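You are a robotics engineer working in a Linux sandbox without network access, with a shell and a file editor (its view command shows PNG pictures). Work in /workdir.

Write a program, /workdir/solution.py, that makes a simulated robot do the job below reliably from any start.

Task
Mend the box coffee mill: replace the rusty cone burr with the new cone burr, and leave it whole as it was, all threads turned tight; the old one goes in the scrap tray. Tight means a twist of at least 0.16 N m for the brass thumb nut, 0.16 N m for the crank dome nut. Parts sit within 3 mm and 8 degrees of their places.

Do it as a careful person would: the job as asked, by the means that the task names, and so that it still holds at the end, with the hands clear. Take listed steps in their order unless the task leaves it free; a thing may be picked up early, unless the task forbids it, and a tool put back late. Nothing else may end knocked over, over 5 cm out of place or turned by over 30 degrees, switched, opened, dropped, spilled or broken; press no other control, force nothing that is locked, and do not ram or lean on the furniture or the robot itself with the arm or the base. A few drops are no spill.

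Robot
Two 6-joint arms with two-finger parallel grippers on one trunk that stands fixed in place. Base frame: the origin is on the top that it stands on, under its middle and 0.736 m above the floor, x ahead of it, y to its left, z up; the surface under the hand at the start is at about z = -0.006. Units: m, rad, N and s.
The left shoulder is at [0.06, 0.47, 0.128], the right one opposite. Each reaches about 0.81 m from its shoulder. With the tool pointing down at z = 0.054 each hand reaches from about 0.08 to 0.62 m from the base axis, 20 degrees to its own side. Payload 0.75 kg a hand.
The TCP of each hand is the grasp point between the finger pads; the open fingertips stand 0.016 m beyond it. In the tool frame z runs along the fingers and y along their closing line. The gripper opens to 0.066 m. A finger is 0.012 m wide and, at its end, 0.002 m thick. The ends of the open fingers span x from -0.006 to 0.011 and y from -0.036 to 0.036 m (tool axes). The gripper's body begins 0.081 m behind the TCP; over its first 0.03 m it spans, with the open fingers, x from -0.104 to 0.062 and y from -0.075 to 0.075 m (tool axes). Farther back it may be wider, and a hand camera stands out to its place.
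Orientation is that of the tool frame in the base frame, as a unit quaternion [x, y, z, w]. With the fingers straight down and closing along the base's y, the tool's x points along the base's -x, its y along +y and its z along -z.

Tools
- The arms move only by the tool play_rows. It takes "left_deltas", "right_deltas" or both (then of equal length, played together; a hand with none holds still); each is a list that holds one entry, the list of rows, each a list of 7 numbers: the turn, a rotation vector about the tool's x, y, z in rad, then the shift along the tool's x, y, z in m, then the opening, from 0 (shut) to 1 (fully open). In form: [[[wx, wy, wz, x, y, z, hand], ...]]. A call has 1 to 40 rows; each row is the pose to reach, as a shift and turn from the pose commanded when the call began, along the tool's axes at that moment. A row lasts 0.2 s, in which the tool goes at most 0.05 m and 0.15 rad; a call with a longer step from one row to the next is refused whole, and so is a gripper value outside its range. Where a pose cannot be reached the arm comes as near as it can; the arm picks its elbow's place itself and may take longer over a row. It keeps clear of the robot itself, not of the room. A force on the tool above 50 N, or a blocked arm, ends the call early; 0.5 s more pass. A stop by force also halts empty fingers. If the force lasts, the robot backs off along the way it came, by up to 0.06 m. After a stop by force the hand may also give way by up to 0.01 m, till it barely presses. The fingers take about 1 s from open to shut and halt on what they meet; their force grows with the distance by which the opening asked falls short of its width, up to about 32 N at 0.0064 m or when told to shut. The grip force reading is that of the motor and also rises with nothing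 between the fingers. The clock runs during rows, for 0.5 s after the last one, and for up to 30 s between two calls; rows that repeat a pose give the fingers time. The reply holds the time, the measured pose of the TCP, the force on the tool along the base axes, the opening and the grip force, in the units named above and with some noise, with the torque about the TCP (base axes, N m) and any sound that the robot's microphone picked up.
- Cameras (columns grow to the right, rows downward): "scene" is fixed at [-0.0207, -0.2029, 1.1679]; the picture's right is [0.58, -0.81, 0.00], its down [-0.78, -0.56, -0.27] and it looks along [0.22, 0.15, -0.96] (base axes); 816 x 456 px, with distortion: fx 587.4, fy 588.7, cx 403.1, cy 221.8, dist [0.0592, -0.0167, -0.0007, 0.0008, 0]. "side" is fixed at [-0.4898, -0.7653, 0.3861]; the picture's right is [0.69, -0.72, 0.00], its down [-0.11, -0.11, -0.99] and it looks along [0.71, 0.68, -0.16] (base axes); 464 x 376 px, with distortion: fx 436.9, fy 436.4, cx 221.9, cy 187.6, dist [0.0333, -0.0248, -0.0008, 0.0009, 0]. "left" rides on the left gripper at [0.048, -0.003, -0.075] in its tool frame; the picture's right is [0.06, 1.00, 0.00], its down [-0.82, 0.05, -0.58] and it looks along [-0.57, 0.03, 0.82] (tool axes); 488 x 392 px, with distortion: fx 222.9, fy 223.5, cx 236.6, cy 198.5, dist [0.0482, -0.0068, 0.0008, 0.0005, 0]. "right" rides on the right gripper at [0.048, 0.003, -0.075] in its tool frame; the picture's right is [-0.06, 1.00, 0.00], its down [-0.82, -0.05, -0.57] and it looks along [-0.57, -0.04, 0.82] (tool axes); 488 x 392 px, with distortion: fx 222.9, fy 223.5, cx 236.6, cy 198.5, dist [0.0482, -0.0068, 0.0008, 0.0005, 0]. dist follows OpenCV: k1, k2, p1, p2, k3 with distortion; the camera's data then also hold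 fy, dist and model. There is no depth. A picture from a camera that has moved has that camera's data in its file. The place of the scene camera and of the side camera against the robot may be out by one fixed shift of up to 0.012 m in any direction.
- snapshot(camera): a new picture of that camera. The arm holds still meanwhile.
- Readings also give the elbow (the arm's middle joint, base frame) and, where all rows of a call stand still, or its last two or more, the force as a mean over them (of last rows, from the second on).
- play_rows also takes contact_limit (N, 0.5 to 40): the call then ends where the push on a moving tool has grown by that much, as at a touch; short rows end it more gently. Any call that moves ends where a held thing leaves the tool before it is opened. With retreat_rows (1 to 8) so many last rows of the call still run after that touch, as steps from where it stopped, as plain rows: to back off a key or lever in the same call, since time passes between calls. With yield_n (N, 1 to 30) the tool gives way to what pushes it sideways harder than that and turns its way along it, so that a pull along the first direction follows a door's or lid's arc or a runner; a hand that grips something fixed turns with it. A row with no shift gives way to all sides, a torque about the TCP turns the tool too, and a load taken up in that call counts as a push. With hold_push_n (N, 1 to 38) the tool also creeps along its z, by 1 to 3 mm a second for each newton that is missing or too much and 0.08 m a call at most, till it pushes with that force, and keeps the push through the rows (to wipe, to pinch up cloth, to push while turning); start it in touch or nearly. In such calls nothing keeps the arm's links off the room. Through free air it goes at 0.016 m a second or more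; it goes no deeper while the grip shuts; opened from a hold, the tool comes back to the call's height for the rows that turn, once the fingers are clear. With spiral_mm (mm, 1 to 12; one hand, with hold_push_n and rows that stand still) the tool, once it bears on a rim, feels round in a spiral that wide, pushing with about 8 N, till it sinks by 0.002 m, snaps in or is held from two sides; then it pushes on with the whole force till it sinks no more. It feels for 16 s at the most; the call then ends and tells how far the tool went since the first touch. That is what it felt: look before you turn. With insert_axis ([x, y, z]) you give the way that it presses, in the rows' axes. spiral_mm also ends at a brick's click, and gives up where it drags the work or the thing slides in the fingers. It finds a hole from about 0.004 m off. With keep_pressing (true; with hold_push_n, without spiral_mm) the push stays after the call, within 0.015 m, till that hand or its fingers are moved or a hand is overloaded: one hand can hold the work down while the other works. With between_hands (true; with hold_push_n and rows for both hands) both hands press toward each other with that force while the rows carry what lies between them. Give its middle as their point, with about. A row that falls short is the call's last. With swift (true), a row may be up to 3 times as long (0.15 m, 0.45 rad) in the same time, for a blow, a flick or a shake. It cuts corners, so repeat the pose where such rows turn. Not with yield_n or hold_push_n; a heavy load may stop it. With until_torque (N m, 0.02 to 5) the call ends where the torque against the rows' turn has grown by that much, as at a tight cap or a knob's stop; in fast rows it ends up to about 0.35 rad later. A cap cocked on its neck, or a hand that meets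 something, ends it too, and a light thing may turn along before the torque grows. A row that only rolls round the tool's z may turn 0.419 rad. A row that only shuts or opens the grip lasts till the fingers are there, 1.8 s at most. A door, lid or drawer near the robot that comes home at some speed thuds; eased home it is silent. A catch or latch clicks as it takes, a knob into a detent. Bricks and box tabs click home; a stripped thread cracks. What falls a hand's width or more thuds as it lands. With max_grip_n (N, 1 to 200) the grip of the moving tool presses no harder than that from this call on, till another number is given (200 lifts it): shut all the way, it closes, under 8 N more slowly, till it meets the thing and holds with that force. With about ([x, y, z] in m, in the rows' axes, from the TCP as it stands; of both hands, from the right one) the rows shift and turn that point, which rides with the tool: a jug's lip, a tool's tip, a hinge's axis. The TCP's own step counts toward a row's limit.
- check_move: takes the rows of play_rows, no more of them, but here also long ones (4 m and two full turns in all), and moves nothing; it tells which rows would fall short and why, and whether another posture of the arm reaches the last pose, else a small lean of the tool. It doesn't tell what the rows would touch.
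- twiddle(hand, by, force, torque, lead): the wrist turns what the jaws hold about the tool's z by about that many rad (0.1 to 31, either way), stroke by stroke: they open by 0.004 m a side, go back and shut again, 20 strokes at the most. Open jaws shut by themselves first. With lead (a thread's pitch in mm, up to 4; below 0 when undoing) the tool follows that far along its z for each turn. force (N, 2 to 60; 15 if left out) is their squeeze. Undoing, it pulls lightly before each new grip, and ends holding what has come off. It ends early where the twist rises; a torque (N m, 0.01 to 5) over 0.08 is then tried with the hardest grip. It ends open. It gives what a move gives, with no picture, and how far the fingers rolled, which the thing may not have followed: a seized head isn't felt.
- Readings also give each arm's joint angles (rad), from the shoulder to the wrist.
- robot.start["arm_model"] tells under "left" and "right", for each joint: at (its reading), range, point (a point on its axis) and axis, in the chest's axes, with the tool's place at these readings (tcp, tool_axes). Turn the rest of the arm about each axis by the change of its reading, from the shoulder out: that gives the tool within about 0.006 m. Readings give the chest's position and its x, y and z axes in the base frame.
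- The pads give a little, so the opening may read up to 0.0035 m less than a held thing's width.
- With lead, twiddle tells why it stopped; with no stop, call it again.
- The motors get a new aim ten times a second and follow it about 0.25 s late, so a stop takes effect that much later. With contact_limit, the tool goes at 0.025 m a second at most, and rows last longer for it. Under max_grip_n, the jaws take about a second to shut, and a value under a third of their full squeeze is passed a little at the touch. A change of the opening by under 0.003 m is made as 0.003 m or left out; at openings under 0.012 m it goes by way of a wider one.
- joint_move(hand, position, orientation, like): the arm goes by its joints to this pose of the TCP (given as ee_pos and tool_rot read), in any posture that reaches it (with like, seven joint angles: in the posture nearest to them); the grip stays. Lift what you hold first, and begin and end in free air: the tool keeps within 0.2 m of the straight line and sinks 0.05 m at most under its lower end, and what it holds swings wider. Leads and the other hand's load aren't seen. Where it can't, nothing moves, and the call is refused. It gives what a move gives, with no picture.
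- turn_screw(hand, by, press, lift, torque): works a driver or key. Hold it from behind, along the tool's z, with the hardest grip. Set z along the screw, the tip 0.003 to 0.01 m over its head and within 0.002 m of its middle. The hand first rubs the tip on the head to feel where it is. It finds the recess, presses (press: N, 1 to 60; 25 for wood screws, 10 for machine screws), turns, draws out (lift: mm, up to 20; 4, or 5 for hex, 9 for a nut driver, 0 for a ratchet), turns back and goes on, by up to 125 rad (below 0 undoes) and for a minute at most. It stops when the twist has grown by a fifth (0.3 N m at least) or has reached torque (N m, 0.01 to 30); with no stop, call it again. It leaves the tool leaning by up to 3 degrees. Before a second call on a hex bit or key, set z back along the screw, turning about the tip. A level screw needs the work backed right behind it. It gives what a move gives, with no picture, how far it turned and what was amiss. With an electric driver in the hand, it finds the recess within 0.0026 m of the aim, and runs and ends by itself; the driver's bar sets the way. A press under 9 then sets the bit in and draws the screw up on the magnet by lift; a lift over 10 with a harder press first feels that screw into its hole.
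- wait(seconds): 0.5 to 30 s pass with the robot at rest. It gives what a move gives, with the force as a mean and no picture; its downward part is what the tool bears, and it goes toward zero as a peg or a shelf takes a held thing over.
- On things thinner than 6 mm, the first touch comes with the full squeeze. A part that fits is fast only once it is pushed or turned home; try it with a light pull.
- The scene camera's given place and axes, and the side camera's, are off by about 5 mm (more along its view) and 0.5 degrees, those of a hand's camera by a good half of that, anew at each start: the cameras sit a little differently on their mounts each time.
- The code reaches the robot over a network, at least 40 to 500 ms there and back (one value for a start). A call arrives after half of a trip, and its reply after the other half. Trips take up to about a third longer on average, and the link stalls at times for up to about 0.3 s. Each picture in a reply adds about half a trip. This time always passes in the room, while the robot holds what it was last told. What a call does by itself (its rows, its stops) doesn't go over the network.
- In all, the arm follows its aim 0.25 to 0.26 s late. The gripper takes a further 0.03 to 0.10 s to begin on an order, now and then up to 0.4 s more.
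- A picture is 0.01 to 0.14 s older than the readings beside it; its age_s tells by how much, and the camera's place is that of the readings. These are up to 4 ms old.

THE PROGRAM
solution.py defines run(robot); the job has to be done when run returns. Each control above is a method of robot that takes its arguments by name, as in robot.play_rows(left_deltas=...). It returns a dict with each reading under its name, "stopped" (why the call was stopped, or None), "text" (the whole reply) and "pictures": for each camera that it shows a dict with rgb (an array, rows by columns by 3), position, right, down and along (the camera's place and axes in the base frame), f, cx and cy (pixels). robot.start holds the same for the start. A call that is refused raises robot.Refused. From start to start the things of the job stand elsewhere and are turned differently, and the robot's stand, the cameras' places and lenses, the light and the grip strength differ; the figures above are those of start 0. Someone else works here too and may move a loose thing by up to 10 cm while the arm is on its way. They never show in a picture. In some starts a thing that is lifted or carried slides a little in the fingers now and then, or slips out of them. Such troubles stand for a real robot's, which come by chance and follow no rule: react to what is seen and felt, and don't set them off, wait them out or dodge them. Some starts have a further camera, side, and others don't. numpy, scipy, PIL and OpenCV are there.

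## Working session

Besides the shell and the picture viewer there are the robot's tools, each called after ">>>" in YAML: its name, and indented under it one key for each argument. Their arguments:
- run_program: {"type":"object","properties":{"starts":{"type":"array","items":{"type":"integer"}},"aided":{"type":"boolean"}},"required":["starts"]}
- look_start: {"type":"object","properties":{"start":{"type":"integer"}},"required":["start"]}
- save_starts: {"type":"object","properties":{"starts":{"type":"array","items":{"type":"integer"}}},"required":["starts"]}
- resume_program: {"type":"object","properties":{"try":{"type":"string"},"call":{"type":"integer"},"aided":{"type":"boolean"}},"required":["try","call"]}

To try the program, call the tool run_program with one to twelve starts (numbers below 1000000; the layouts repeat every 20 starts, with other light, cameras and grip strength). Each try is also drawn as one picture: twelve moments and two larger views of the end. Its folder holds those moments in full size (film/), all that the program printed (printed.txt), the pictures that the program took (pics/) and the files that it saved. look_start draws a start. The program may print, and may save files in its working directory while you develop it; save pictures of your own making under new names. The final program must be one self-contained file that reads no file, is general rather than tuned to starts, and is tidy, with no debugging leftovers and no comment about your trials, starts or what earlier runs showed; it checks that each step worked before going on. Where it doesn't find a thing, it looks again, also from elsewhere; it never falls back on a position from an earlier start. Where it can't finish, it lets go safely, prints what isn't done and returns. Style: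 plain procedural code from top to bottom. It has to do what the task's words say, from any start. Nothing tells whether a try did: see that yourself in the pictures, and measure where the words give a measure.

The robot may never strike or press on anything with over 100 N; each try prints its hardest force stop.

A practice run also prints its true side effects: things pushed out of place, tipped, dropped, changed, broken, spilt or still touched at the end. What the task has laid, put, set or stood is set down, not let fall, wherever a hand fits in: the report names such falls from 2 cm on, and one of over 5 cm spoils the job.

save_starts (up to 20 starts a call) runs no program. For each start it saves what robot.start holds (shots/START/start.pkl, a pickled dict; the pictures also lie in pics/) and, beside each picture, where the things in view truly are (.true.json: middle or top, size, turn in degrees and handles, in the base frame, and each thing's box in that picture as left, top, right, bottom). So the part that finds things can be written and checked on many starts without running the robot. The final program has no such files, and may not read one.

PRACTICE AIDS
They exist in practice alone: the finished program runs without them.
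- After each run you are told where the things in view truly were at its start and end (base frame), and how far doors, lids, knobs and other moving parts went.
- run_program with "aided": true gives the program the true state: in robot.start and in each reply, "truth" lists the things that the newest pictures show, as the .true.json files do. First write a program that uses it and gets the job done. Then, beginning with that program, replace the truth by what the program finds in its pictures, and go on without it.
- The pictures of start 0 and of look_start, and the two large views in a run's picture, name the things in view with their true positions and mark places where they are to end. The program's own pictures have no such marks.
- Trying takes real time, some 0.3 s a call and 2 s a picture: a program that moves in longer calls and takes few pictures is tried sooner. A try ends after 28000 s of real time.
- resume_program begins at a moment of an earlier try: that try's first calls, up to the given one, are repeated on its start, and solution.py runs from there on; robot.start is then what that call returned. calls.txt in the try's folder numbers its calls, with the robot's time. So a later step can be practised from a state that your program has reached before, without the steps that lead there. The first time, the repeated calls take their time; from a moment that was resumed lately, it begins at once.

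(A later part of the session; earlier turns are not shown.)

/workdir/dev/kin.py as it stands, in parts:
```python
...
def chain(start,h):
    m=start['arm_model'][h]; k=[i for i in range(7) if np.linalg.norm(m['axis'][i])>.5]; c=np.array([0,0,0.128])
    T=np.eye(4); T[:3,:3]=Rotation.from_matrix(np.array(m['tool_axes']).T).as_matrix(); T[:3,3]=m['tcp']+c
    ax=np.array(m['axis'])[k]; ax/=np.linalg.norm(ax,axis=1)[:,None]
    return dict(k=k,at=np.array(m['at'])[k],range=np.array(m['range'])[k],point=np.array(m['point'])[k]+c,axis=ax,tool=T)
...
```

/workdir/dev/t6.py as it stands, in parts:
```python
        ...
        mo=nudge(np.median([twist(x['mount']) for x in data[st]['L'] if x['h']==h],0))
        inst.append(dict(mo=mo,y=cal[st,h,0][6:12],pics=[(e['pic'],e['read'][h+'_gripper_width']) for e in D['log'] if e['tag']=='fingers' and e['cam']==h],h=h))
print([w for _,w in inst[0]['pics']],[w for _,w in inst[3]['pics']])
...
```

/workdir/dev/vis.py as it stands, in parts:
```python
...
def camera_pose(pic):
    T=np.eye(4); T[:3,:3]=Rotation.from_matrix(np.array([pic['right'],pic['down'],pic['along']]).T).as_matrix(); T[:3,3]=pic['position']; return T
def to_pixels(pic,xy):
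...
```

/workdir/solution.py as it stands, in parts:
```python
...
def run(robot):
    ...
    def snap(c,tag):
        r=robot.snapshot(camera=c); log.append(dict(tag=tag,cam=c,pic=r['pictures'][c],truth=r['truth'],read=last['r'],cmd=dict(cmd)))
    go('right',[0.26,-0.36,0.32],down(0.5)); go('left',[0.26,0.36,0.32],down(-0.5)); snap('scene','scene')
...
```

```bash
mkdir -p /workdir/src; cd /workdir/src; cat > 00_head.py <<'E'
"""Replace the rusty cone burr of a box coffee mill.

The mill is taken apart from the top down, its parts are stood on free spots of
the table, the burrs are swapped, and the mill is built up again.

The arms' readings are a few millimetres and degrees out, so all aiming is done
by sight: the outlines of simple solid models are fitted to the pictures, and
one Kalman filter keeps the poses of the parts, the size of the mill and the
errors of the arms and cameras.
"""
from types import SimpleNamespace

import cv2
import numpy as np
from scipy.spatial.transform import Rotation

MM = 0.001
DEG = np.pi / 180
HANDS = ("left", "right")
FULL_OPENING = 0.066
TIP = 0.016  # the fingertips stand this far beyond the TCP


E
cat > 10_pose.py <<'E'
# ---------------------------------------------------------------- poses

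def pose(place=(0, 0, 0), turn=(0, 0, 0)):
    T = np.eye(4)
    T[:3, :3] = cv2.Rodrigues(np.array(turn, float))[0]
    T[:3, 3] = place
    return T


def upright(place, yaw=0.0):
    return pose(place, (0, 0, yaw))


def raised(T, height):
    return pose((0, 0, height)) @ T


def inv(T):
    out = np.eye(4)
    out[:3, :3] = T[:3, :3].T
    out[:3, 3] = -T[:3, :3].T @ T[:3, 3]
    return out


def twist(T):
    """A pose as six numbers: rotation vector, then shift."""
    return np.r_[Rotation.from_matrix(T[:3, :3]).as_rotvec(), T[:3, 3]]


def untwist(six):
    return pose(six[3:], six[:3])


def apply(T, points):
    return np.asarray(points) @ T[:3, :3].T + T[:3, 3]


def adjoint(T):
    """Carries a small twist from the frame T into the frame that T is given in."""
    R = T[:3, :3]
    return np.block([[R, np.zeros((3, 3))], [np.cross(T[:3, 3], R.T).T, R]])


def from_axes(axes, place):
    return pose(place, Rotation.from_matrix(np.array(axes).T).as_rotvec())


def wrap(angle):
    return (angle + np.pi) % (2 * np.pi) - np.pi


def yaw_of(T):
    return np.arctan2(T[1, 0], T[0, 0])


def tilt_of(T):
    return np.arccos(np.clip(T[2, 2], -1, 1))


def pointing_down(place, heading, ahead=0.0, aside=0.0):
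    """A tool pose whose camera faces the heading; the fingers lean ahead and to the left."""
    lean = pose(turn=(0, -ahead, 0)) @ pose(turn=(aside, 0, 0))
    return upright(place, heading) @ lean @ np.diag([-1.0, 1, -1, 1])


def heading_of(tool):
    return np.arctan2(-tool[0, 1], tool[1, 1])


E
cat > 20_model.py <<'E'
# ---------------------------------------------------------------- shapes
# In millimetres, for a mill 150 mm wide; the true size is measured. A part's
# frame lies on its bore at its lowest point.

ROOM, WOOD, RED, BRASS, IRON, STEEL, BEECH, RUST, BLUE = range(9)

# Mean and spread of (red - green, green - blue, log brightness) for each stuff.
TONES = np.array([
    [[-.03, -.03, 5.9], [.06, .06, .6]],
    [[.10, .02, 5.2], [.06, .05, .6]],
    [[.36, -.01, 5.1], [.14, .05, .6]],
    [[.09, .25, 5.7], [.07, .10, .6]],
    [[.00, -.02, 4.9], [.04, .04, .6]],
    [[-.01, -.03, 5.7], [.06, .06, .7]],
    [[.09, .08, 6.0], [.05, .05, .5]],
    [[.17, .06, 5.1], [.08, .06, .6]],
    [[-.12, -.16, 5.3], [.06, .07, .6]]])


def lathe(stuff, profile, at=(0, 0)):
    """An upright solid of revolution from (radius, height) pairs."""
    profile = np.array(profile, float)
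    radius, heights = profile[:, 0].max(), profile[:, 1]
    return dict(stuff=stuff, profile=profile, frame=pose((*at, 0)),
                low=np.array([-radius, -radius, heights.min() - 0.01]),
                high=np.array([radius, radius, heights.max() + 0.01]))


def block(stuff, low, high, rounding=0.0):
    return dict(stuff=stuff, frame=np.eye(4), rounding=rounding,
                low=np.array(low, float), high=np.array(high, float))


STUD = 75 / 2 ** 0.5
CONE = [(0, 0), (15.3, 0), (15.3, 4), (11, 20), (11, 31), (0, 31)]
THUMB_NUT = [lathe(BRASS, [(0, 0), (6.5, 0), (6.5, 4), (12.2, 4), (12.2, 14), (3.5, 14), (3.5, 0)])]
SHAPES = {
    "mill": [block(WOOD, (-75, -75, 78), (75, 75, 92), 5),
             block(WOOD, (-75, -75, 0), (75, 75, 14), 5),
             block(WOOD, (-62, -62, 10), (62, 62, 82), 1),
             lathe(IRON, [(33.4, 92), (33.4, 96), (0, 96)]),
             lathe(STEEL, [(7, 96), (7, 166), (5, 166), (5, 178), (3, 178), (3, 188.4), (0, 188.4)]),
             lathe(STEEL, [(3, 92), (3, 134), (0, 134)], (STUD, -STUD)),
             lathe(STEEL, [(3, 92), (3, 134), (0, 134)], (-STUD, STUD))],
    "rusty burr": [lathe(RUST, CONE)],
    "new burr": [lathe(STEEL, CONE)],
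    "ring burr": [lathe(IRON, [(17, 0), (26, 0), (26, 22), (17, 22), (17, 0.1)])],
    "hopper": [lathe(RED, [(16, 26), (24.2, 26), (24.2, 31.7), (20.8, 31.7), (33.8, 47.5), (39, 65.7),
                           (35.8, 65.7), (31, 47.5), (16.4, 31)]),
               block(RED, (22, -8, 26), (75, 8, 29.5)),
               block(RED, (-75, -8, 26), (-22, 8, 29.5)),
               lathe(RED, [(0, 0.4), (9.4, 0.4), (9.4, 30), (0, 30)], (75, 0)),
               lathe(RED, [(0, 0.4), (9.4, 0.4), (9.4, 30), (0, 30)], (-75, 0))],
    "near thumb nut": THUMB_NUT,
    "far thumb nut": THUMB_NUT,
    "crank": [lathe(IRON, [(0, 0), (11, 0), (11, 12), (0, 12)]),
              block(IRON, (8, -6, 0), (97, 6, 7.5)),
              lathe(BEECH, [(5.5, 7.5), (12.4, 27.7), (10, 35), (5, 39), (0, 39)], (90, 0))],
    "dome nut": [lathe(STEEL, [(0, 0), (8.3, 0), (8.3, 4), (12.4, 4), (12.4, 13), (0, 18.5)])],
}

# Where each part belongs, in the mill's frame (the drawer faces its -x).
SEATS = {
    "rusty burr": upright((0, 0, 0.096)),
    "new burr": upright((0, 0, 0.096)),
    "ring burr": upright((0, 0, 0.096)),
    "hopper": upright((0, 0, 0.092), -45 * DEG),
    "near thumb nut": upright((-STUD * MM, STUD * MM, 0.122)),
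    "far thumb nut": upright((STUD * MM, -STUD * MM, 0.122)),
    "crank": upright((0, 0, 0.166), np.pi),
    "dome nut": upright((0, 0, 0.178)),
}

# A finger's outline as its camera sees it (tool axes; y from the pad), from
# the outer knuckle over the tip to the root of the pad.
FINGER = np.array([(24, 70, -42), (23, 27, -40), (19, 25, -37), (8.42, 1.38, 16), (8.2, 0.1, 16),
                   (-1.3, -0.1, 16), (-21.63, 5.59, -40), (-32.5, 8.6, -70)]) * MM


E
cat > 30_fit.py <<'E'
# ---------------------------------------------------------------- fitting outlines to a picture

def to_pixels(pic, xy):
    k1, k2, p1, p2, k3 = pic.get("dist", np.zeros(5))
    x, y = xy[..., 0], xy[..., 1]
    r2 = np.minimum(x * x + y * y, 3.0)
    gain = 1 + r2 * (k1 + r2 * (k2 + r2 * k3))
    u = x * gain + 2 * p1 * x * y + p2 * (r2 + 2 * x * x)
    v = y * gain + 2 * p2 * x * y + p1 * (r2 + 2 * y * y)
    return np.stack([pic["f"] * u + pic["cx"], pic.get("fy", pic["f"]) * v + pic["cy"]], -1)


def project(pic, points):
    """Pixels of points given in the camera's frame."""
    return to_pixels(pic, points[..., :2] / np.maximum(points[..., 2:], 1e-3))


def placed(shape, T, scale):
    """Each solid of a shape with its maps to and from the frame that T is given in."""
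    maps = [T @ np.diag([scale * MM] * 3 + [1]) @ solid["frame"] for solid in shape]
    return [(solid, out, np.linalg.inv(out)) for solid, out in zip(shape, maps)]


def hit_lathe(profile, eye, rays):
    (r0, z0), (r1, z1) = profile[:-1].T, profile[1:].T
    flat = z1 == z0
    flare = np.where(flat, 0, (r1 - r0) / (z1 - z0))
    r_eye, dz = r0 + flare * (eye[2] - z0), rays[:, 2:]
    a = (rays[:, :2] ** 2).sum(1)[:, None] - (flare * dz) ** 2
    b = (rays[:, :2] @ eye[:2])[:, None] - r_eye * flare * dz
    root = np.sqrt(b * b - a * (eye[:2] @ eye[:2] - r_eye ** 2))
    t = (z0 - eye[2]) / dz
    r = np.hypot(eye[0] + t * rays[:, :1], eye[1] + t * rays[:, 1:2])
    depth = np.where(flat & ((r - r0) * (r - r1) <= 0) & (t > 0), t, np.inf)
    for t in ((-b - root) / a, (-b + root) / a):
        z = eye[2] + t * dz
        depth = np.minimum(depth, np.where(~flat & ((z - z0) * (z - z1) <= 0) & (t > 0), t, np.inf))
    return depth.min(1)


def hit_block(solid, eye, rays, depth):
    rounding = solid["rounding"]
    if not rounding:
        return depth
    for _ in range(12):
        at = eye + depth[:, None] * rays
        core = np.clip(at, solid["low"] + rounding, solid["high"] - rounding)
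        gap = np.linalg.norm(at - core, axis=1) - rounding
        depth = depth + gap / np.linalg.norm(rays, axis=1)
    return np.where(gap < 0.1, depth, np.inf)


def cast(solids, xy):
    """Depth and stuff of what each of the camera's rays meets first."""
    view = np.c_[xy, np.ones(len(xy))]
    depth, stuff = np.full(len(xy), 9.0), np.full(len(xy), ROOM)
    with np.errstate(all="ignore"):
        for solid, _, back in solids:
            eye, rays = back[:3, 3], view @ back[:3, :3].T
            a, b = (solid["low"] - eye) / rays, (solid["high"] - eye) / rays
            enter, leave = np.minimum(a, b).max(1), np.maximum(a, b).min(1)
            some = np.flatnonzero((enter < leave) & (leave > 0) & (enter < depth))
            if not len(some):
                continue
            if "profile" in solid:
                t = hit_lathe(solid["profile"], eye, rays[some])
            else:
                t = hit_block(solid, eye, rays[some], enter[some])
            nearer = t < depth[some]
            depth[some[nearer]], stuff[some[nearer]] = t[nearer], solid["stuff"]
    return depth, stuff


def along_line(a, b, step):
    """Rows of (point, tangent) along a straight edge."""
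    length = np.linalg.norm(b - a)
    count = int(length / step + 0.5)
    share = (np.arange(count) + 0.5) / max(count, 1)
    return np.c_[a + np.outer(share, b - a), np.tile((b - a) / length, (count, 1))]


def lathe_outline(profile, eye, step):
    rows = []
    for r, z in profile[profile[:, 0] > 0]:
        angle = np.linspace(0, 2 * np.pi, int(2 * np.pi * r / step) + 3, endpoint=False)
        c, s = np.cos(angle), np.sin(angle)
        rows.append(np.c_[r * c, r * s, z + 0 * c, -s, c, 0 * c])
    for (r0, z0), (r1, z1) in zip(profile[:-1], profile[1:]):
        if z1 > z0:
            graze = (r0 + (r1 - r0) / (z1 - z0) * (eye[2] - z0)) / max(np.hypot(*eye[:2]), 1e-6)
            for side in (1, -1) if abs(graze) < 1 else ():
                angle = np.arctan2(eye[1], eye[0]) + side * np.arccos(graze)
                c, s = np.cos(angle), np.sin(angle)
                rows.append(along_line(np.array([r0 * c, r0 * s, z0]), np.array([r1 * c, r1 * s, z1]), step))
    return np.vstack(rows)


def block_outline(solid, eye, step):
    rows, rounding = [np.zeros((0, 6))], solid["rounding"]
    ends = np.array([solid["low"] + rounding, solid["high"] - rounding])
    for i, j, k in ((0, 1, 2), (1, 2, 0), (2, 0, 1)):
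        for side_j, side_k in ((0, 0), (0, 1), (1, 0), (1, 1)):
            edge = ends.copy()
            edge[:, j], edge[:, k] = ends[side_j, j], ends[side_k, k]
            if rounding:
                sight = eye - edge[0]
                normal = np.array([-sight[k], sight[j]]) / np.hypot(sight[j], sight[k])
                normal *= np.sign(normal[0] * (side_j - 0.5))
                if normal[1] * (side_k - 0.5) <= 0:
                    continue
                edge[:, [j, k]] += rounding * normal
            rows.append(along_line(edge[0], edge[1], step))
    return np.vstack(rows)


def visible_edges(pic, solids, others):
    """Points on the edges that should show, their normals in the picture and the stuff on either side."""
    points, tangents = [], []
    for solid, out, back in solids:
        eye = back[:3, 3]
        step = pic["spacing"] * np.linalg.norm(eye - (solid["low"] + solid["high"]) / 2) / pic["f"]
        rows = lathe_outline(solid["profile"], eye, step) if "profile" in solid else block_outline(solid, eye, step)
        points.append(apply(out, rows[:, :3]))
        tangents.append(rows[:, 3:] @ out[:3, :3].T)
    points, tangents = np.vstack(points), np.vstack(tangents)
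    uv = np.round(project(pic, points)).astype(int)
    shown = (points[:, 2] > 0.02) & (uv > 2).all(1) & (uv < np.array(pic["hidden"].shape[::-1]) - 3).all(1)
    shown[shown] = pic["hidden"][uv[shown, 1], uv[shown, 0]] == 0
    points, normals = points[shown], normals_in_picture(points[shown], tangents[shown])
    beside = points[:, :2] / points[:, 2:] + np.array([-2.2, -0.4, 0.4, 2.2])[:, None, None] * normals / pic["f"]
    depth, stuff = (x.reshape(4, -1) for x in cast(solids + others, beside.reshape(-1, 2)))
    behind = depth[1:3] / points[:, 2] - 1
    shown = (behind.max(0) > -0.008) & (np.abs(behind).min(0) < 0.048)
    shown &= (stuff[0] == stuff[1]) & (stuff[2] == stuff[3])
    weight = np.where(stuff[1] != stuff[2], 1.0, np.where(np.abs(behind[0] - behind[1]) > 0.03, 0.5, 0.35))
    return dict(points=points[shown], normals=normals[shown], sides=stuff[1:3, shown], weight=weight[shown])


def normals_in_picture(points, tangents):
    run = tangents[:, :2] - points[:, :2] / points[:, 2:] * tangents[:, 2:]
    return np.c_[run[:, 1], -run[:, 0]] / (np.linalg.norm(run, axis=1)[:, None] + 1e-12)


def tones(rgb):
    total = np.maximum(rgb.sum(-1), 0) + 24
    return np.stack([(rgb[..., 0] - rgb[..., 1]) / total, (rgb[..., 1] - rgb[..., 2]) / total, np.log(total)], -1)


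def likeness(tone, stuff):
    """How well tones (0 to 1) suit a stuff."""
    misfit = (((tone - TONES[stuff, 0]) / TONES[stuff, 1]) ** 2).sum(-1)
    return np.exp(-0.5 * np.maximum(misfit - 3, 0))


def probe(pic, edges, reach):
    """Offsets (pixels) and strengths of the steps in colour across each edge, in half-pixel columns."""
    points, normals, (minus, plus) = edges["points"], edges["normals"], edges["sides"][:, :, None]
    offsets = np.arange(-2 * reach - 4, 2 * reach + 5) * 0.5
    colour = 0
    for aside in (-1.2, 1.2, 0):
        shift = offsets[None, :, None] * normals[:, None] + aside * (normals[:, ::-1] * (-1, 1))[:, None]
        uv = to_pixels(pic, (points[:, :2] / points[:, 2:])[:, None] + shift / pic["f"]).astype(np.float32)
        colour = colour + cv2.remap(pic["soft"], uv, None, cv2.INTER_CUBIC, borderMode=cv2.BORDER_REPLICATE) / 3
    free = cv2.remap(pic["hidden"], uv, None, cv2.INTER_NEAREST, borderValue=1)[:, 4:-4] == 0
    tone = tones(colour)
    suits = free * likeness(tone[:, :-8], minus) * likeness(tone[:, 8:], plus)
    change = TONES[plus, 0] - TONES[minus, 0]
    way = change / (TONES[plus, 1] ** 2 + TONES[minus, 1] ** 2)
    due, got = (way * change).sum(2), (way * (tone[:, 8:] - tone[:, :-8])).sum(2)
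    suits *= np.where(due > 1, np.clip(got / (0.4 * due + 1e-9), 0, 1), 1)
    steepness = np.linalg.norm(colour[:, 5:-3] - colour[:, 3:-5], axis=2)
    a, b, c = steepness[:, :-2], steepness[:, 1:-1], steepness[:, 2:]
    peak = (b > a) & (b >= c)
    above_grain = np.maximum(b - 1.5, 0)
    return (offsets[5:-5] + peak * 0.25 * (a - c) / np.minimum(a - 2 * b + c, -1e-6),
            peak * suits[:, 1:-1] * above_grain / (above_grain + 4))


def search(strength, weight, slopes, spread, prior, so_far, blur):
    """A coarse random search for the small twist that puts most edges on steps in colour."""
    rng = np.random.default_rng(0)
    some = rng.permutation(len(slopes))[:350]
    strength, weight, slopes = strength[some].astype(np.float32), weight[some], slopes[some]
    best = np.zeros((1, 6))
    while True:
        table = cv2.GaussianBlur(strength, (int(blur * 6) * 2 + 1, 1), 2 * blur) * 5 * blur
        table = np.minimum(table, 0.8) * weight[:, None] / weight.sum()
        table[:, [0, -1]] = 0
        tries = np.repeat(best, 1500 // len(best), 0)
        tries = np.vstack([best, tries + rng.multivariate_normal(np.zeros(6), spread, len(tries))])
        columns = np.clip(np.round(2 * tries @ slopes.T).astype(int) + table.shape[1] // 2, 0, table.shape[1] - 1)
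        merit = table[np.arange(len(table)), columns].sum(1)
        merit -= 0.003 * ((tries + so_far) @ prior * (tries + so_far)).sum(1)
        best = tries[np.argsort(-merit)[:30]]
        if blur <= 1.2:
            return best[0]
        spread, blur = 0.5 * np.cov(best.T) + 0.03 * spread, max(0.6 * blur, 1.2)


def fit(pic, edges_at, guess, spread):
    """Fits a body's pose in the camera's frame. Gives the twist from the guess, its
    information matrix and the share of the outline that was found."""
    prior, T, reach = np.linalg.inv(spread), guess, None
    for turn in range(4):
        edges = edges_at(T)
        points, normals, weight = edges["points"], edges["normals"], edges["weight"]
        if weight.sum() < 8:
            return np.zeros(6), np.zeros((6, 6)), 0.0
        pull = np.c_[normals, -(normals * points[:, :2]).sum(1) / points[:, 2]] * pic["f"] / points[:, 2:] @ T[:3, :3]
        slopes = np.c_[np.cross(apply(inv(T), points), pull), pull]
        last = reach == 4
        if reach is None:
            reach = int(np.clip(3 * np.percentile(np.sqrt((slopes @ spread * slopes).sum(1)), 90), 4, 60))
        else:
            reach = max(4, reach // 4)
        offsets, strength = probe(pic, edges, reach)
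        so_far, step = twist(inv(guess) @ T), np.zeros(6)
        if reach > 4:
            step = search(strength, weight, slopes, spread * 0.06 ** turn, prior, so_far, reach / 5)
        for slack in (2, 1.5, 1, 0.8, 0.7, 0.7):
            misses = offsets - (slopes @ step)[:, None]
            chosen = np.arange(len(points)), (strength * np.exp(-0.5 * (misses / (1.5 * slack)) ** 2)).argmax(1)
            found = weight * strength[chosen] * np.exp(-0.5 * (misses[chosen] / slack) ** 2)
            info = slopes.T @ (slopes * found[:, None])
            step = step + np.linalg.solve(info + prior, slopes.T @ (found * misses[chosen]) - prior @ (so_far + step))
        T = T @ untwist(step)
        if last:
            break
    pic.setdefault("marks", []).append((apply(T @ inv(T @ inv(untwist(step))), points), found / weight))  #DEV
    return twist(inv(guess) @ T), info, found.sum() / weight.sum()


E
cat > 40_state.py <<'E'
# ---------------------------------------------------------------- the arms' geometry

def make_arm(start, hand):
    model, chest = start["arm_model"][hand], np.round(start["chest position"], 3)
    used = [i for i, axis in enumerate(model["axis"]) if np.linalg.norm(axis) > 0.5]
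    arm = SimpleNamespace(used=used, opening=1.0, play=np.zeros(6), holds=None)
    arm.zero, arm.range = np.array(model["at"])[used], np.array(model["range"])[used]
    arm.points, arm.axes = np.array(model["point"])[used] + chest, np.array(model["axis"])[used]
    arm.axes /= np.linalg.norm(arm.axes, axis=1)[:, None]
    arm.home = from_axes(model["tool_axes"], model["tcp"] + chest)
    arm.q, arm.width = arm.zero.copy(), start[hand + "_gripper_width"]
    return arm


def forward(arm, q):
    """The tool's pose, its Jacobian (tool axes) and the joints' places."""
    T, axes, points = np.eye(4), [], []
    for axis, point, angle in zip(arm.axes, arm.points, q - arm.zero):
        axes.append(T[:3, :3] @ axis)
        points.append(apply(T, point))
        joint = pose(turn=axis * angle)
        joint[:3, 3] = point - joint[:3, :3] @ point
        T = T @ joint
    T, axes, points = T @ arm.home, np.array(axes), np.array(points)
    return T, np.c_[axes @ T[:3, :3], np.cross(axes, T[:3, 3] - points) @ T[:3, :3]].T, points


def inverse(arm, T, q):
    """Joint angles near q for a tool pose, and whether the arm can take them."""
    for _ in range(20):
        now, slopes, _ = forward(arm, q)
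        miss = twist(inv(now) @ T)
        if np.abs(miss).max() < 1e-5:
            break
        step = np.linalg.solve(slopes.T @ slopes + 1e-6 * np.eye(6), slopes.T @ miss)
        q = q + step * min(1, 0.5 / np.abs(step).max())
    inside = (q > arm.range[:, 0] + (0.1, 0.05, 0.25, 0.1, 0.05, 0.1)) & (q < arm.range[:, 1] - (0.1, 0.05, 0.1, 0.1, 0.02, 0.1))
    return q, np.abs(miss).max() < 1e-4 and inside.all()


def camera_pose(pic):
    return from_axes([pic["right"], pic["down"], pic["along"]], pic["position"])


# ---------------------------------------------------------------- what is known, and how well

def make_world(robot):
    """Every frame has a parent, a pose in that parent and six rows of the covariance."""
    w = SimpleNamespace(robot=robot, parent={}, local={}, seated=set(SEATS) - {"new burr"}, scale=1.0)
    w.arms = {hand: make_arm(robot.start, hand) for hand in HANDS}
    w.errors = {hand + kind: np.zeros(6) for hand in HANDS for kind in (" joints", " slack")}
    names = ["scale", "table", "scene camera", "left camera", "right camera", *SHAPES, *w.errors]
    w.rows = {name: slice(6 * i, 6 * i + 6) for i, name in enumerate(names)}
    w.cov = np.zeros((6 * len(names),) * 2)
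    loosen(w, "scale", [0.04, 0, 0, 0, 0, 0])
    attach(w, "table", None, pose((0, 0, -0.004)), doubt(0, 0, 0, 5))
    attach(w, "scene camera", None, camera_pose(robot.start["pictures"]["scene"]), doubt(0.5, 0.5, 7, 10))
    for hand, arm in w.arms.items():
        loosen(w, hand + " joints", np.array([1.5, 0.7, 0.7, 3, 2, 3]) * DEG)
        seen_from = camera_pose(robot.start["pictures"][hand])
        arm.mount = inv(arm.home) @ seen_from
        attach(w, hand + " camera", hand, seen_from, doubt(0.3, 0.3, 3, 3))
    return w


def doubt(tilt, yaw, across, height):
    """Standard deviations of a pose, from degrees and millimetres."""
    return np.array([tilt * DEG, tilt * DEG, yaw * DEG, across * MM, across * MM, height * MM])


def loosen(w, name, sigmas):
    w.cov[w.rows[name], w.rows[name]] += np.diag(np.square(sigmas))


def forget(w, name):
    w.cov[w.rows[name], :] = w.cov[:, w.rows[name]] = 0


def attach(w, name, parent, T, sigmas):
    """From now on the frame rides with the parent; T is its pose in the base frame."""
    local = inv(where(w, parent)) @ T
    if parent == "mill":
        local[:3, 3] /= w.scale
    w.parent[name], w.local[name] = parent, local
    w.seated.discard(name)
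    forget(w, name)
    loosen(w, name, sigmas)


def true_joints(w, hand):
    return w.arms[hand].q + w.errors[hand + " joints"] + w.errors[hand + " slack"]


def sized(w, T):
    return pose(T[:3, 3] * (w.scale - 1)) @ T


def where(w, name):
    """The best guess of a frame's true pose in the base frame."""
    if name is None:
        return np.eye(4)
    if name in HANDS:
        return forward(w.arms[name], true_joints(w, name))[0]
    parent = w.parent[name]
    return where(w, parent) @ (sized(w, w.local[name]) if parent == "mill" else w.local[name])


def seat_of(w, part):
    return where(w, "mill") @ sized(w, SEATS[part])


def mark_seated(w, part):
    attach(w, part, "mill", seat_of(w, part), np.zeros(6))
    w.seated.add(part)


def sensitivity(w, name, camera):
    """How the pose of a frame, seen from a camera, changes with each row of the state."""
    slopes, back = np.zeros((6, len(w.cov))), inv(where(w, name))
    for frame, sign in ((name, 1), (camera, -1)):
        while frame is not None:
            carry = sign * adjoint(back @ where(w, frame))
            if frame in HANDS:
                carry = carry @ forward(w.arms[frame], true_joints(w, frame))[1]
                slopes[:, w.rows[frame + " joints"]] += carry
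                slopes[:, w.rows[frame + " slack"]] += carry
                break
            slopes[:, w.rows[frame]] += carry
            frame = w.parent[frame]
    if name not in HANDS:
        origin = where(w, "mill" if w.parent[name] == "mill" else name)[:3, 3]
        slopes[3:, w.rows["scale"].start] = back[:3, :3] @ (where(w, camera)[:3, 3] - origin)
    return slopes


def learn(w, slopes, spread, step, info):
    """The Kalman update for one fitted pose."""
    gain = w.cov @ slopes.T
    change = gain @ np.linalg.solve(spread, step)
    w.cov -= gain @ info @ np.linalg.inv(np.eye(6) + spread @ info) @ gain.T
    w.cov = (w.cov + w.cov.T) / 2
    w.scale *= 1 + change[w.rows["scale"].start]
    for name in w.local:
        w.local[name] = w.local[name] @ untwist(change[w.rows[name]])
    for name in w.errors:
        w.errors[name] += change[w.rows[name]]


# ---------------------------------------------------------------- looking

def finger_outlines(w, hand):
    return [(FINGER + (0, w.arms[hand].width / 2, 0)) * (1, side, 1) for side in (-1, 1)]


def prepare(w, camera, pic):
    pic = dict(pic, camera=camera + " camera", hidden=np.zeros(pic["rgb"].shape[:2], np.uint8))
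    pic["soft"] = cv2.GaussianBlur(pic["rgb"].astype(np.float32), (0, 0), 0.7)
    pic["spacing"] = 3.0 if camera in HANDS else 1.5
    if camera in HANDS:
        arm = w.arms[camera]
        arm.q = inverse(arm, camera_pose(pic) @ inv(arm.mount), arm.q)[0]
        for outline in finger_outlines(w, camera):
            uv = project(pic, apply(inv(w.local[pic["camera"]]), outline))
            uv = np.vstack([uv, (uv[-1, 0], 2000), (uv[0, 0], 2000)])
            cv2.fillPoly(pic["hidden"], [np.round(uv).astype(np.int32)], 1)
        pic["hidden"] = cv2.dilate(pic["hidden"], np.ones((7, 7), np.uint8))
    return pic


def snapshot(w, camera):
    return prepare(w, camera, w.robot.snapshot(camera=camera)["pictures"][camera])


def match(w, pic, name):
    """Fits one body (the mill with all that is seated on it) without believing it yet."""
    to_camera = inv(where(w, pic["camera"]))
    group = [name] + (sorted(w.seated) if name == "mill" else [])
    members = [(SHAPES[part], inv(where(w, name)) @ where(w, part)) for part in group]
    others = [solid for part in SHAPES if part in w.parent and part not in group
              for solid in placed(SHAPES[part], to_camera @ where(w, part), w.scale)]

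    def edges_at(T):
        return visible_edges(pic, [s for shape, at in members for s in placed(shape, T @ at, w.scale)], others)

    slopes = sensitivity(w, name, pic["camera"])
    spread = slopes @ w.cov @ slopes.T + np.diag(doubt(0.15, 0.1, 0.15, 0.25) ** 2)
    step, info, share = fit(pic, edges_at, to_camera @ where(w, name), spread)
    return SimpleNamespace(update=(slopes, spread, step, info), share=share, pose=where(w, name) @ untwist(step))


def measure(w, pic, name, least=0.25):
    """Fits one body and takes the result in if enough of its outline shows."""
    found = match(w, pic, name)
    if found.share >= least:
        learn(w, *found.update)
    return found.share >= least


def calibrate_camera(w, hand):
    """Finds how the hand's camera sits from the outlines of its fingers."""
    pic = snapshot(w, hand)
    pic["hidden"][:] = 0
    rows = []
    for side, outline in zip((1, -1), finger_outlines(w, hand)):
        for i in (2, 4, 5):
            rows.append(along_line(outline[i], outline[i + 1], 1.2 * MM)[1:-1] * (1, 1, 1, side, side, side))
    rows = np.vstack(rows)

    def edges_at(T):
        points = apply(T, rows[:, :3])
        return dict(points=points, normals=normals_in_picture(points, rows[:, 3:] @ T[:3, :3].T),
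                    sides=np.repeat([[IRON], [ROOM]], len(rows), 1), weight=np.ones(len(rows)))

    slopes = sensitivity(w, hand, pic["camera"])
    spread = slopes @ w.cov @ slopes.T + np.diag(doubt(0.1, 0.1, 0.15, 0.15) ** 2)
    step, info, share = fit(pic, edges_at, inv(w.local[pic["camera"]]), spread)
    if share > 0.4:
        learn(w, slopes, spread, step, info)
    return share > 0.4


E
cat > 50_move.py <<'E'
# ---------------------------------------------------------------- moving

JOINT_PLAY = np.array([2.2, 7, 6, 3, 2.5, 3]) * 1e-3  # half the command's dead band, by friction
JOINT_SLACK = np.array([0.06, 0.06, 0.08, 0.15, 0.2, 0.15]) * DEG


def take_readings(w, reply):
    for hand, arm in w.arms.items():
        T = pose(reply[hand + "_ee_pos"], Rotation.from_quat(reply[hand + "_tool_rot"]).as_rotvec())
        q = inverse(arm, T, np.array(reply[hand + "_joint angles"])[arm.used])[0]
        kept = np.exp(-np.abs(q - arm.q).max() / 0.3)
        rows = w.rows[hand + " slack"]
        w.errors[hand + " slack"] *= kept
        w.cov[rows, :] *= kept
        w.cov[:, rows] *= kept
        loosen(w, hand + " slack", JOINT_SLACK * np.sqrt(1 - kept ** 2))
        arm.q, arm.width = q, reply[hand + "_gripper_width"]
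        arm.force = np.array(reply.get(hand + "_mean force", reply[hand + "_ft_force"]))
    return reply


def play(w, hand, poses, **options):
    """Takes the tool through true poses, allowing for the arm's errors and friction."""
    arm = w.arms[hand]
    q, rows = true_joints(w, hand), []
    error, back = q - arm.q, inv(forward(arm, arm.q)[0])
    play_then = arm.play
    for T in poses:
        q, before = inverse(arm, T, q)[0], q
        arm.play = np.clip(arm.play + 2 * (q - before), -JOINT_PLAY, JOINT_PLAY)
        aim = forward(arm, q - error + arm.play - play_then)[0]
        rows.append([*twist(back @ aim), arm.opening])
    return take_readings(w, w.robot.play_rows(**{hand + "_deltas": [np.array(rows).tolist()]}, **options))


def between(a, b, step=0.035, turn=0.12):
    """Poses along the straight way from a to b, without a."""
    spin, shift = twist(inv(a) @ b)[:3], b[:3, 3] - a[:3, 3]
    count = int(max(np.linalg.norm(shift) / step, np.linalg.norm(spin) / turn)) + 1
    return [pose(shift * i / count) @ a @ pose(turn=spin * i / count) for i in range(1, count + 1)]


def follow(w, hand, poses, **options):
    for i in range(0, len(poses), 22):
        reply = play(w, hand, poses[i:i + 22], **options)
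        if reply["stopped"]:
            break
    return reply


def move(w, hand, T, step=0.035, **options):
    return follow(w, hand, between(where(w, hand), T, step), **options)


def settle(w, hand, T, within=0.6 * MM, tries=5):
    """Corrects until the readings put the tool at T."""
    for _ in range(tries):
        now = where(w, hand)
        miss = (T[:3, 3] - now[:3, 3]) * (1, 1, 0.6)
        if np.linalg.norm(miss) < within and np.linalg.norm(twist(inv(now) @ T)[:3]) < within / 0.06:
            return True
        move(w, hand, T)
    return False


def grip(w, hand, width):
    arm = w.arms[hand]
    arm.opening = float(np.clip(width / FULL_OPENING, 0, 1))
    take_readings(w, w.robot.play_rows(**{hand + "_deltas": [[[0, 0, 0, 0, 0, 0, arm.opening]] * 2]}))
    return arm.width


E
cat > ../dev/hooks.py <<'E'

# ======================= DEV HOOKS
import os as _os, pickle as _pk, time as _tm, traceback as _tb
np.set_printoptions(suppress=True, linewidth=200, precision=1)
_D = SimpleNamespace(f=None, n=0, t=0, truth={}, w=None, pic=None, rec=None)
def L(*a):
    print(f"[{_D.n} {_D.t:.0f}s]", *a, file=_D.f, flush=True)
_NM = {"mill": "box coffee mill", "rusty burr": "rusty cone burr", "new burr": "new cone burr", "ring burr": "ring burr", "hopper": "bean hopper", "near thumb nut": "brass thumb nut", "far thumb nut": "brass thumb nut", "crank": "mill crank", "dome nut": "crank dome nut"}
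_CE = {"mill": (0, 0, 94.2), "rusty burr": (0, 0, 15.5), "new burr": (0, 0, 15.5), "ring burr": (0, 0, 11), "hopper": (0, 0, 33.2), "near thumb nut": (0, 0, 7), "far thumb nut": (0, 0, 7), "crank": (45.5, 0, 19.5), "dome nut": (0, 0, 9.25)}
def fmt(T):
    return f"{T[:3,3]*1000} yaw {yaw_of(T)/DEG:.1f} lean {T[:2,2]/DEG}" + (" FLIP" if T[2,2] < 0 else "")
def tru(w, name):
    c = _D.truth.get(_NM.get(name))
    if not c or name not in w.parent: return ""
    p = apply(where(w, name), np.array(_CE[name]) * MM * w.scale)
    t = min(c, key=lambda t: np.linalg.norm(t["centre"] - p))
    return f"| est-true {(p - t['centre'])*1000} tyaw {t['yaw']} ttilt {t['tilt']}"
class _Rob:
    def __init__(s, r):
        s.r = r; s.start = r.start; s.Refused = r.Refused; s.note(r.start)
    def note(s, rep):
        new = {}
        for t in rep.get("truth") or []: new.setdefault(t["name"], []).append(t)
        if new: _D.truth = new
        _D.t = rep.get("time_s", _D.t)
    def __getattr__(s, k):
        def call(**a):
            try: rep = getattr(s.r, k)(**a)
            except s.r.Refused as e:
                L("REFUSED", k, e); raise
            _D.n += 1; s.note(rep)
            _pk.dump((k, a, {x: (y if x != "pictures" else {c: {**p, "rgb": cv2.imencode(".png", p["rgb"], [cv2.IMWRITE_PNG_COMPRESSION, 1])[1]} for c, p in y.items()}) for x, y in rep.items()}), _D.rec); _D.rec.flush()
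            if k != "snapshot":
                h = a.get("hand") or ("right" if "right_deltas" in a else "left")
                ex = {x: y for x, y in rep.items() if y and not x.startswith(("left_", "right_", "chest", "time_s", "text", "truth", "pictures")) and "joints allow" not in x}
                rows = a.get(h + "_deltas", [[]])[0]
                L("  .", k, h[0], len(rows), np.array(rows[-1][:6]) * [57.3, 57.3, 57.3, 1e3, 1e3, 1e3] if rows else "", {x: y for x, y in a.items() if "deltas" not in x and x != "hand"} or "", "p", np.array(rep.get(h + "_ee_pos", [0])) * 1000, "F", rep.get(h + "_ft_force"), "Tz", rep.get(h + "_ft_torque", [0])[-1], "w", rep.get(h + "_gripper_width"), "q6", rep.get(h + "_joint angles", [0])[-1], ex or "")
            return rep
        return call
def _flush():
    pic = _D.pic
    if pic is None: return
    im = cv2.resize((255 * (pic["rgb"][..., ::-1] / 255.) ** .7).astype(np.uint8), None, fx=2, fy=2, interpolation=cv2.INTER_CUBIC)
    for P, hit in pic.get("marks", [])[-4:]:
        for p, h in zip(project(pic, P), hit):
            cv2.circle(im, (int(p[0] * 2 + 1), int(p[1] * 2 + 1)), 1, (0, 255, 0) if h > .25 else (255, 0, 255), -1)
    cv2.imwrite(f"ov/{pic['n']:04d}_{pic['camera'][0]}.jpg", im, [cv2.IMWRITE_JPEG_QUALITY, 88]); _D.pic = None
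_snapshot = snapshot
def snapshot(w, camera):
    _flush(); _D.w = w; pic = _snapshot(w, camera); pic["n"] = _D.n; _D.pic = pic
    _pk.dump({k: v for k, v in vars(w).items() if k != "robot" and "pic" not in k}, open(f"st/{_D.n:04d}.pkl", "wb"))
    return pic
_match = match
def match(w, pic, name, *a, **k):
    f = _match(w, pic, name, *a, **k); _D.last = f; return f
_measure = measure
def measure(w, pic, name, *a, **k):
    ok = _measure(w, pic, name, *a, **k); f = _D.last; st = f.update[2]
    L("see", pic["camera"][0], name, "OK" if ok else "NO", f"{f.share:.2f} chi {np.sqrt(st@np.linalg.solve(f.update[1], st)):.1f}", st * [57.3, 57.3, 57.3, 1e3, 1e3, 1e3], fmt(where(w, name)), f"s {w.scale:.3f}" if name == "mill" else "", tru(w, name))
    return ok
def _wrap(name):
    fn = globals().get(name)
    if fn is None: return
    def g(w, *a, **k):
        L(">>", name, *[x for x in a if isinstance(x, (str, float, int))]); r = fn(w, *a, **k)
        L("<<", name, r if isinstance(r, (str, float, int, bool, np.bool_)) else ""); return r
    globals()[name] = g
for _n in "calibrate_camera take unscrew stand fetch fit_on screw_on scrap survey recover".split(): _wrap(_n)
def load_world(robot, path):
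    w = SimpleNamespace(**_pk.load(open(path, "rb"))); w.robot = robot; return w
_run = run
def run(robot):
    _os.makedirs("ov", exist_ok=True); _os.makedirs("st", exist_ok=True); cv2.setNumThreads(1)
    _D.f = open("log.txt", "w"); _D.rec = open("rec.pkl", "wb"); _pk.dump(robot.start, _D.rec); t = _tm.time(); c = _tm.process_time()
    try: _run(_Rob(robot))
    except Exception:
        L(_tb.format_exc()); print("CRASH", _tb.format_exc()[-300:])
    _flush(); L("real", _tm.time() - t, "cpu", _tm.process_time() - c)
E
cat > ../build.sh <<'E'
#!/bin/bash
# build.sh final | dev [experiment file]
cd /workdir
if [ "$1" = final ]; then cat src/*.py | grep -v '#DEV' > solution.py
else cat src/*.py $2 dev/hooks.py > solution.py; fi
python3 -m py_compile solution.py && wc -l solution.py
E
chmod +x ../build.sh
cat > ../dev/e1.py <<'E'
def begin(robot):
    w = make_world(robot)
    T = {t['name']: t for t in robot.start['truth']}; m = T['box coffee mill']
    attach(w, "mill", "table", upright([*m['centre'][:2], -0.004], (m['yaw'] + 90) * DEG), doubt(0, 3, 10, 0))
    for p in SEATS:
        if p != "new burr": mark_seated(w, p)
    for h, sg in (("right", -1), ("left", 1)):
        move(w, h, pointing_down((0.2, sg * 0.28, 0.31), -sg * 0.8)); calibrate_camera(w, h)
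        L(twist(w.local[h + " camera"] @ inv(w.arms[h].mount)) * 1000)
    measure(w, snapshot(w, "scene"), "mill")
    c = where(w, "mill")[:3, 3]
    for h, sg in (("right", -1), ("left", 1)):
        for y in (-0.5, -1.25, -2.0):
            move(w, h, pointing_down(c + (-0.04 * np.cos(y), -0.04 * np.sin(y) * sg, 0.26), y * sg)); measure(w, snapshot(w, h), "mill")
        L(w.errors[h + " joints"] / DEG)
        if h == "right": move(w, h, pointing_down((0.2, sg * 0.28, 0.28), -sg * 0.8))
    return w
def aim(w, h, part, grasp, n=2):
    for i in range(n):
        settle(w, h, grasp()); measure(w, snapshot(w, h), "mill")
        L("miss", twist(inv(grasp()) @ where(w, h)) * [57.3, 57.3, 57.3, 1e3, 1e3, 1e3])
def run(robot):
    w = begin(robot); h = "left"
    g = lambda up=0: pointing_down(where(w, "dome nut")[:3, 3] + (0, 0, 0.0055 * w.scale + TIP + up), -1.25)
    w.arms[h].opening = 0.6
    aim(w, h, "dome nut", lambda: g(0.025), 1); aim(w, h, "dome nut", g)
    grip(w, h, 0); measure(w, snapshot(w, h), "mill")
    for i in range(5):
        r = take_readings(w, robot.twiddle(hand=h, by=-6.28, force=32, lead=-2.0))
        loosen(w, "mill", doubt(0, 3, 2, 0)); pic = snapshot(w, h); measure(w, pic, "mill"); L(tru(w, "dome nut"))
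        if w.arms[h].width < 0.027: break
E
cd ..; ./build.sh dev dev/e1.py
```

```text
805 solution.py
```

>>> run_program:
  starts: [4]
  aided: true

```text
start 4: the program ran to its end; ended at 105 s after 42 calls; force stops 0; side effects: none; picture: runs/004_start4/film.png
truly, at the start (base frame, m): new cone burr middle [0.472, 0.077, 0.009], turned 8.0 degrees; ring burr middle [0.272, 0.018, 0.103], turned -81.0 degrees; bean hopper middle [0.272, 0.018, 0.122], turned -36.0 degrees; mill crank middle [0.226, 0.011, 0.184], turned -171.0 degrees; brass thumb nut middle [0.21, 0.064, 0.127], turned 110.0 degrees; brass thumb nut middle [0.335, -0.028, 0.127], turned -135.0 degrees; crank dome nut middle [0.272, 0.018, 0.186], turned -81.0 degrees; rusty cone burr middle [0.272, 0.018, 0.108], turned -81.0 degrees; scrap top [0.24, 0.332, -0.004], turned -42.0 degrees; box coffee mill middle [0.272, 0.018, 0.09], turned -81.0 degrees; scrap tray middle [0.24, 0.332, 0.006], turned -42.0 degrees; box mill drawer middle [0.257, 0.016, 0.022], slid to 0.0 (shut 0.0, open 0.077); burr card middle [0.305, -0.26, -0.005], turned -81.0 degrees; water flask middle [0.014, 0.12, 0.031], turned -90.0 degrees
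truly, at the end (base frame, m): new cone burr middle [0.472, 0.077, 0.009], turned 8.0 degrees; ring burr middle [0.272, 0.018, 0.103], turned -81.0 degrees; bean hopper middle [0.272, 0.018, 0.122], turned -36.0 degrees; mill crank middle [0.225, 0.011, 0.183], turned -171.0 degrees; brass thumb nut middle [0.21, 0.064, 0.127], turned 110.0 degrees; brass thumb nut middle [0.335, -0.028, 0.127], turned -135.0 degrees; crank dome nut middle [0.272, 0.018, 0.186], turned 79.0 degrees; rusty cone burr middle [0.272, 0.018, 0.108], turned -81.0 degrees; scrap top [0.24, 0.332, -0.004], turned -42.0 degrees; box coffee mill middle [0.272, 0.018, 0.09], turned -81.0 degrees; box mill drawer middle [0.257, 0.016, 0.022], slid to 0.0 (shut 0.0, open 0.077); burr card middle [0.305, -0.26, -0.005], turned -81.0 degrees; water flask middle [0.014, 0.12, 0.031], turned -90.0 degrees; scrap tray middle [0.24, 0.332, 0.006], turned -42.0 degrees; coffee mill leaflet middle [0.594, -0.202, 0.119], turned -85.0 degrees
truly, parts that move: box mill drawer slides from 0 (shut) to 77 (open) mm: 0 at the start, 0 to 0 on the way, 0 at the end
```

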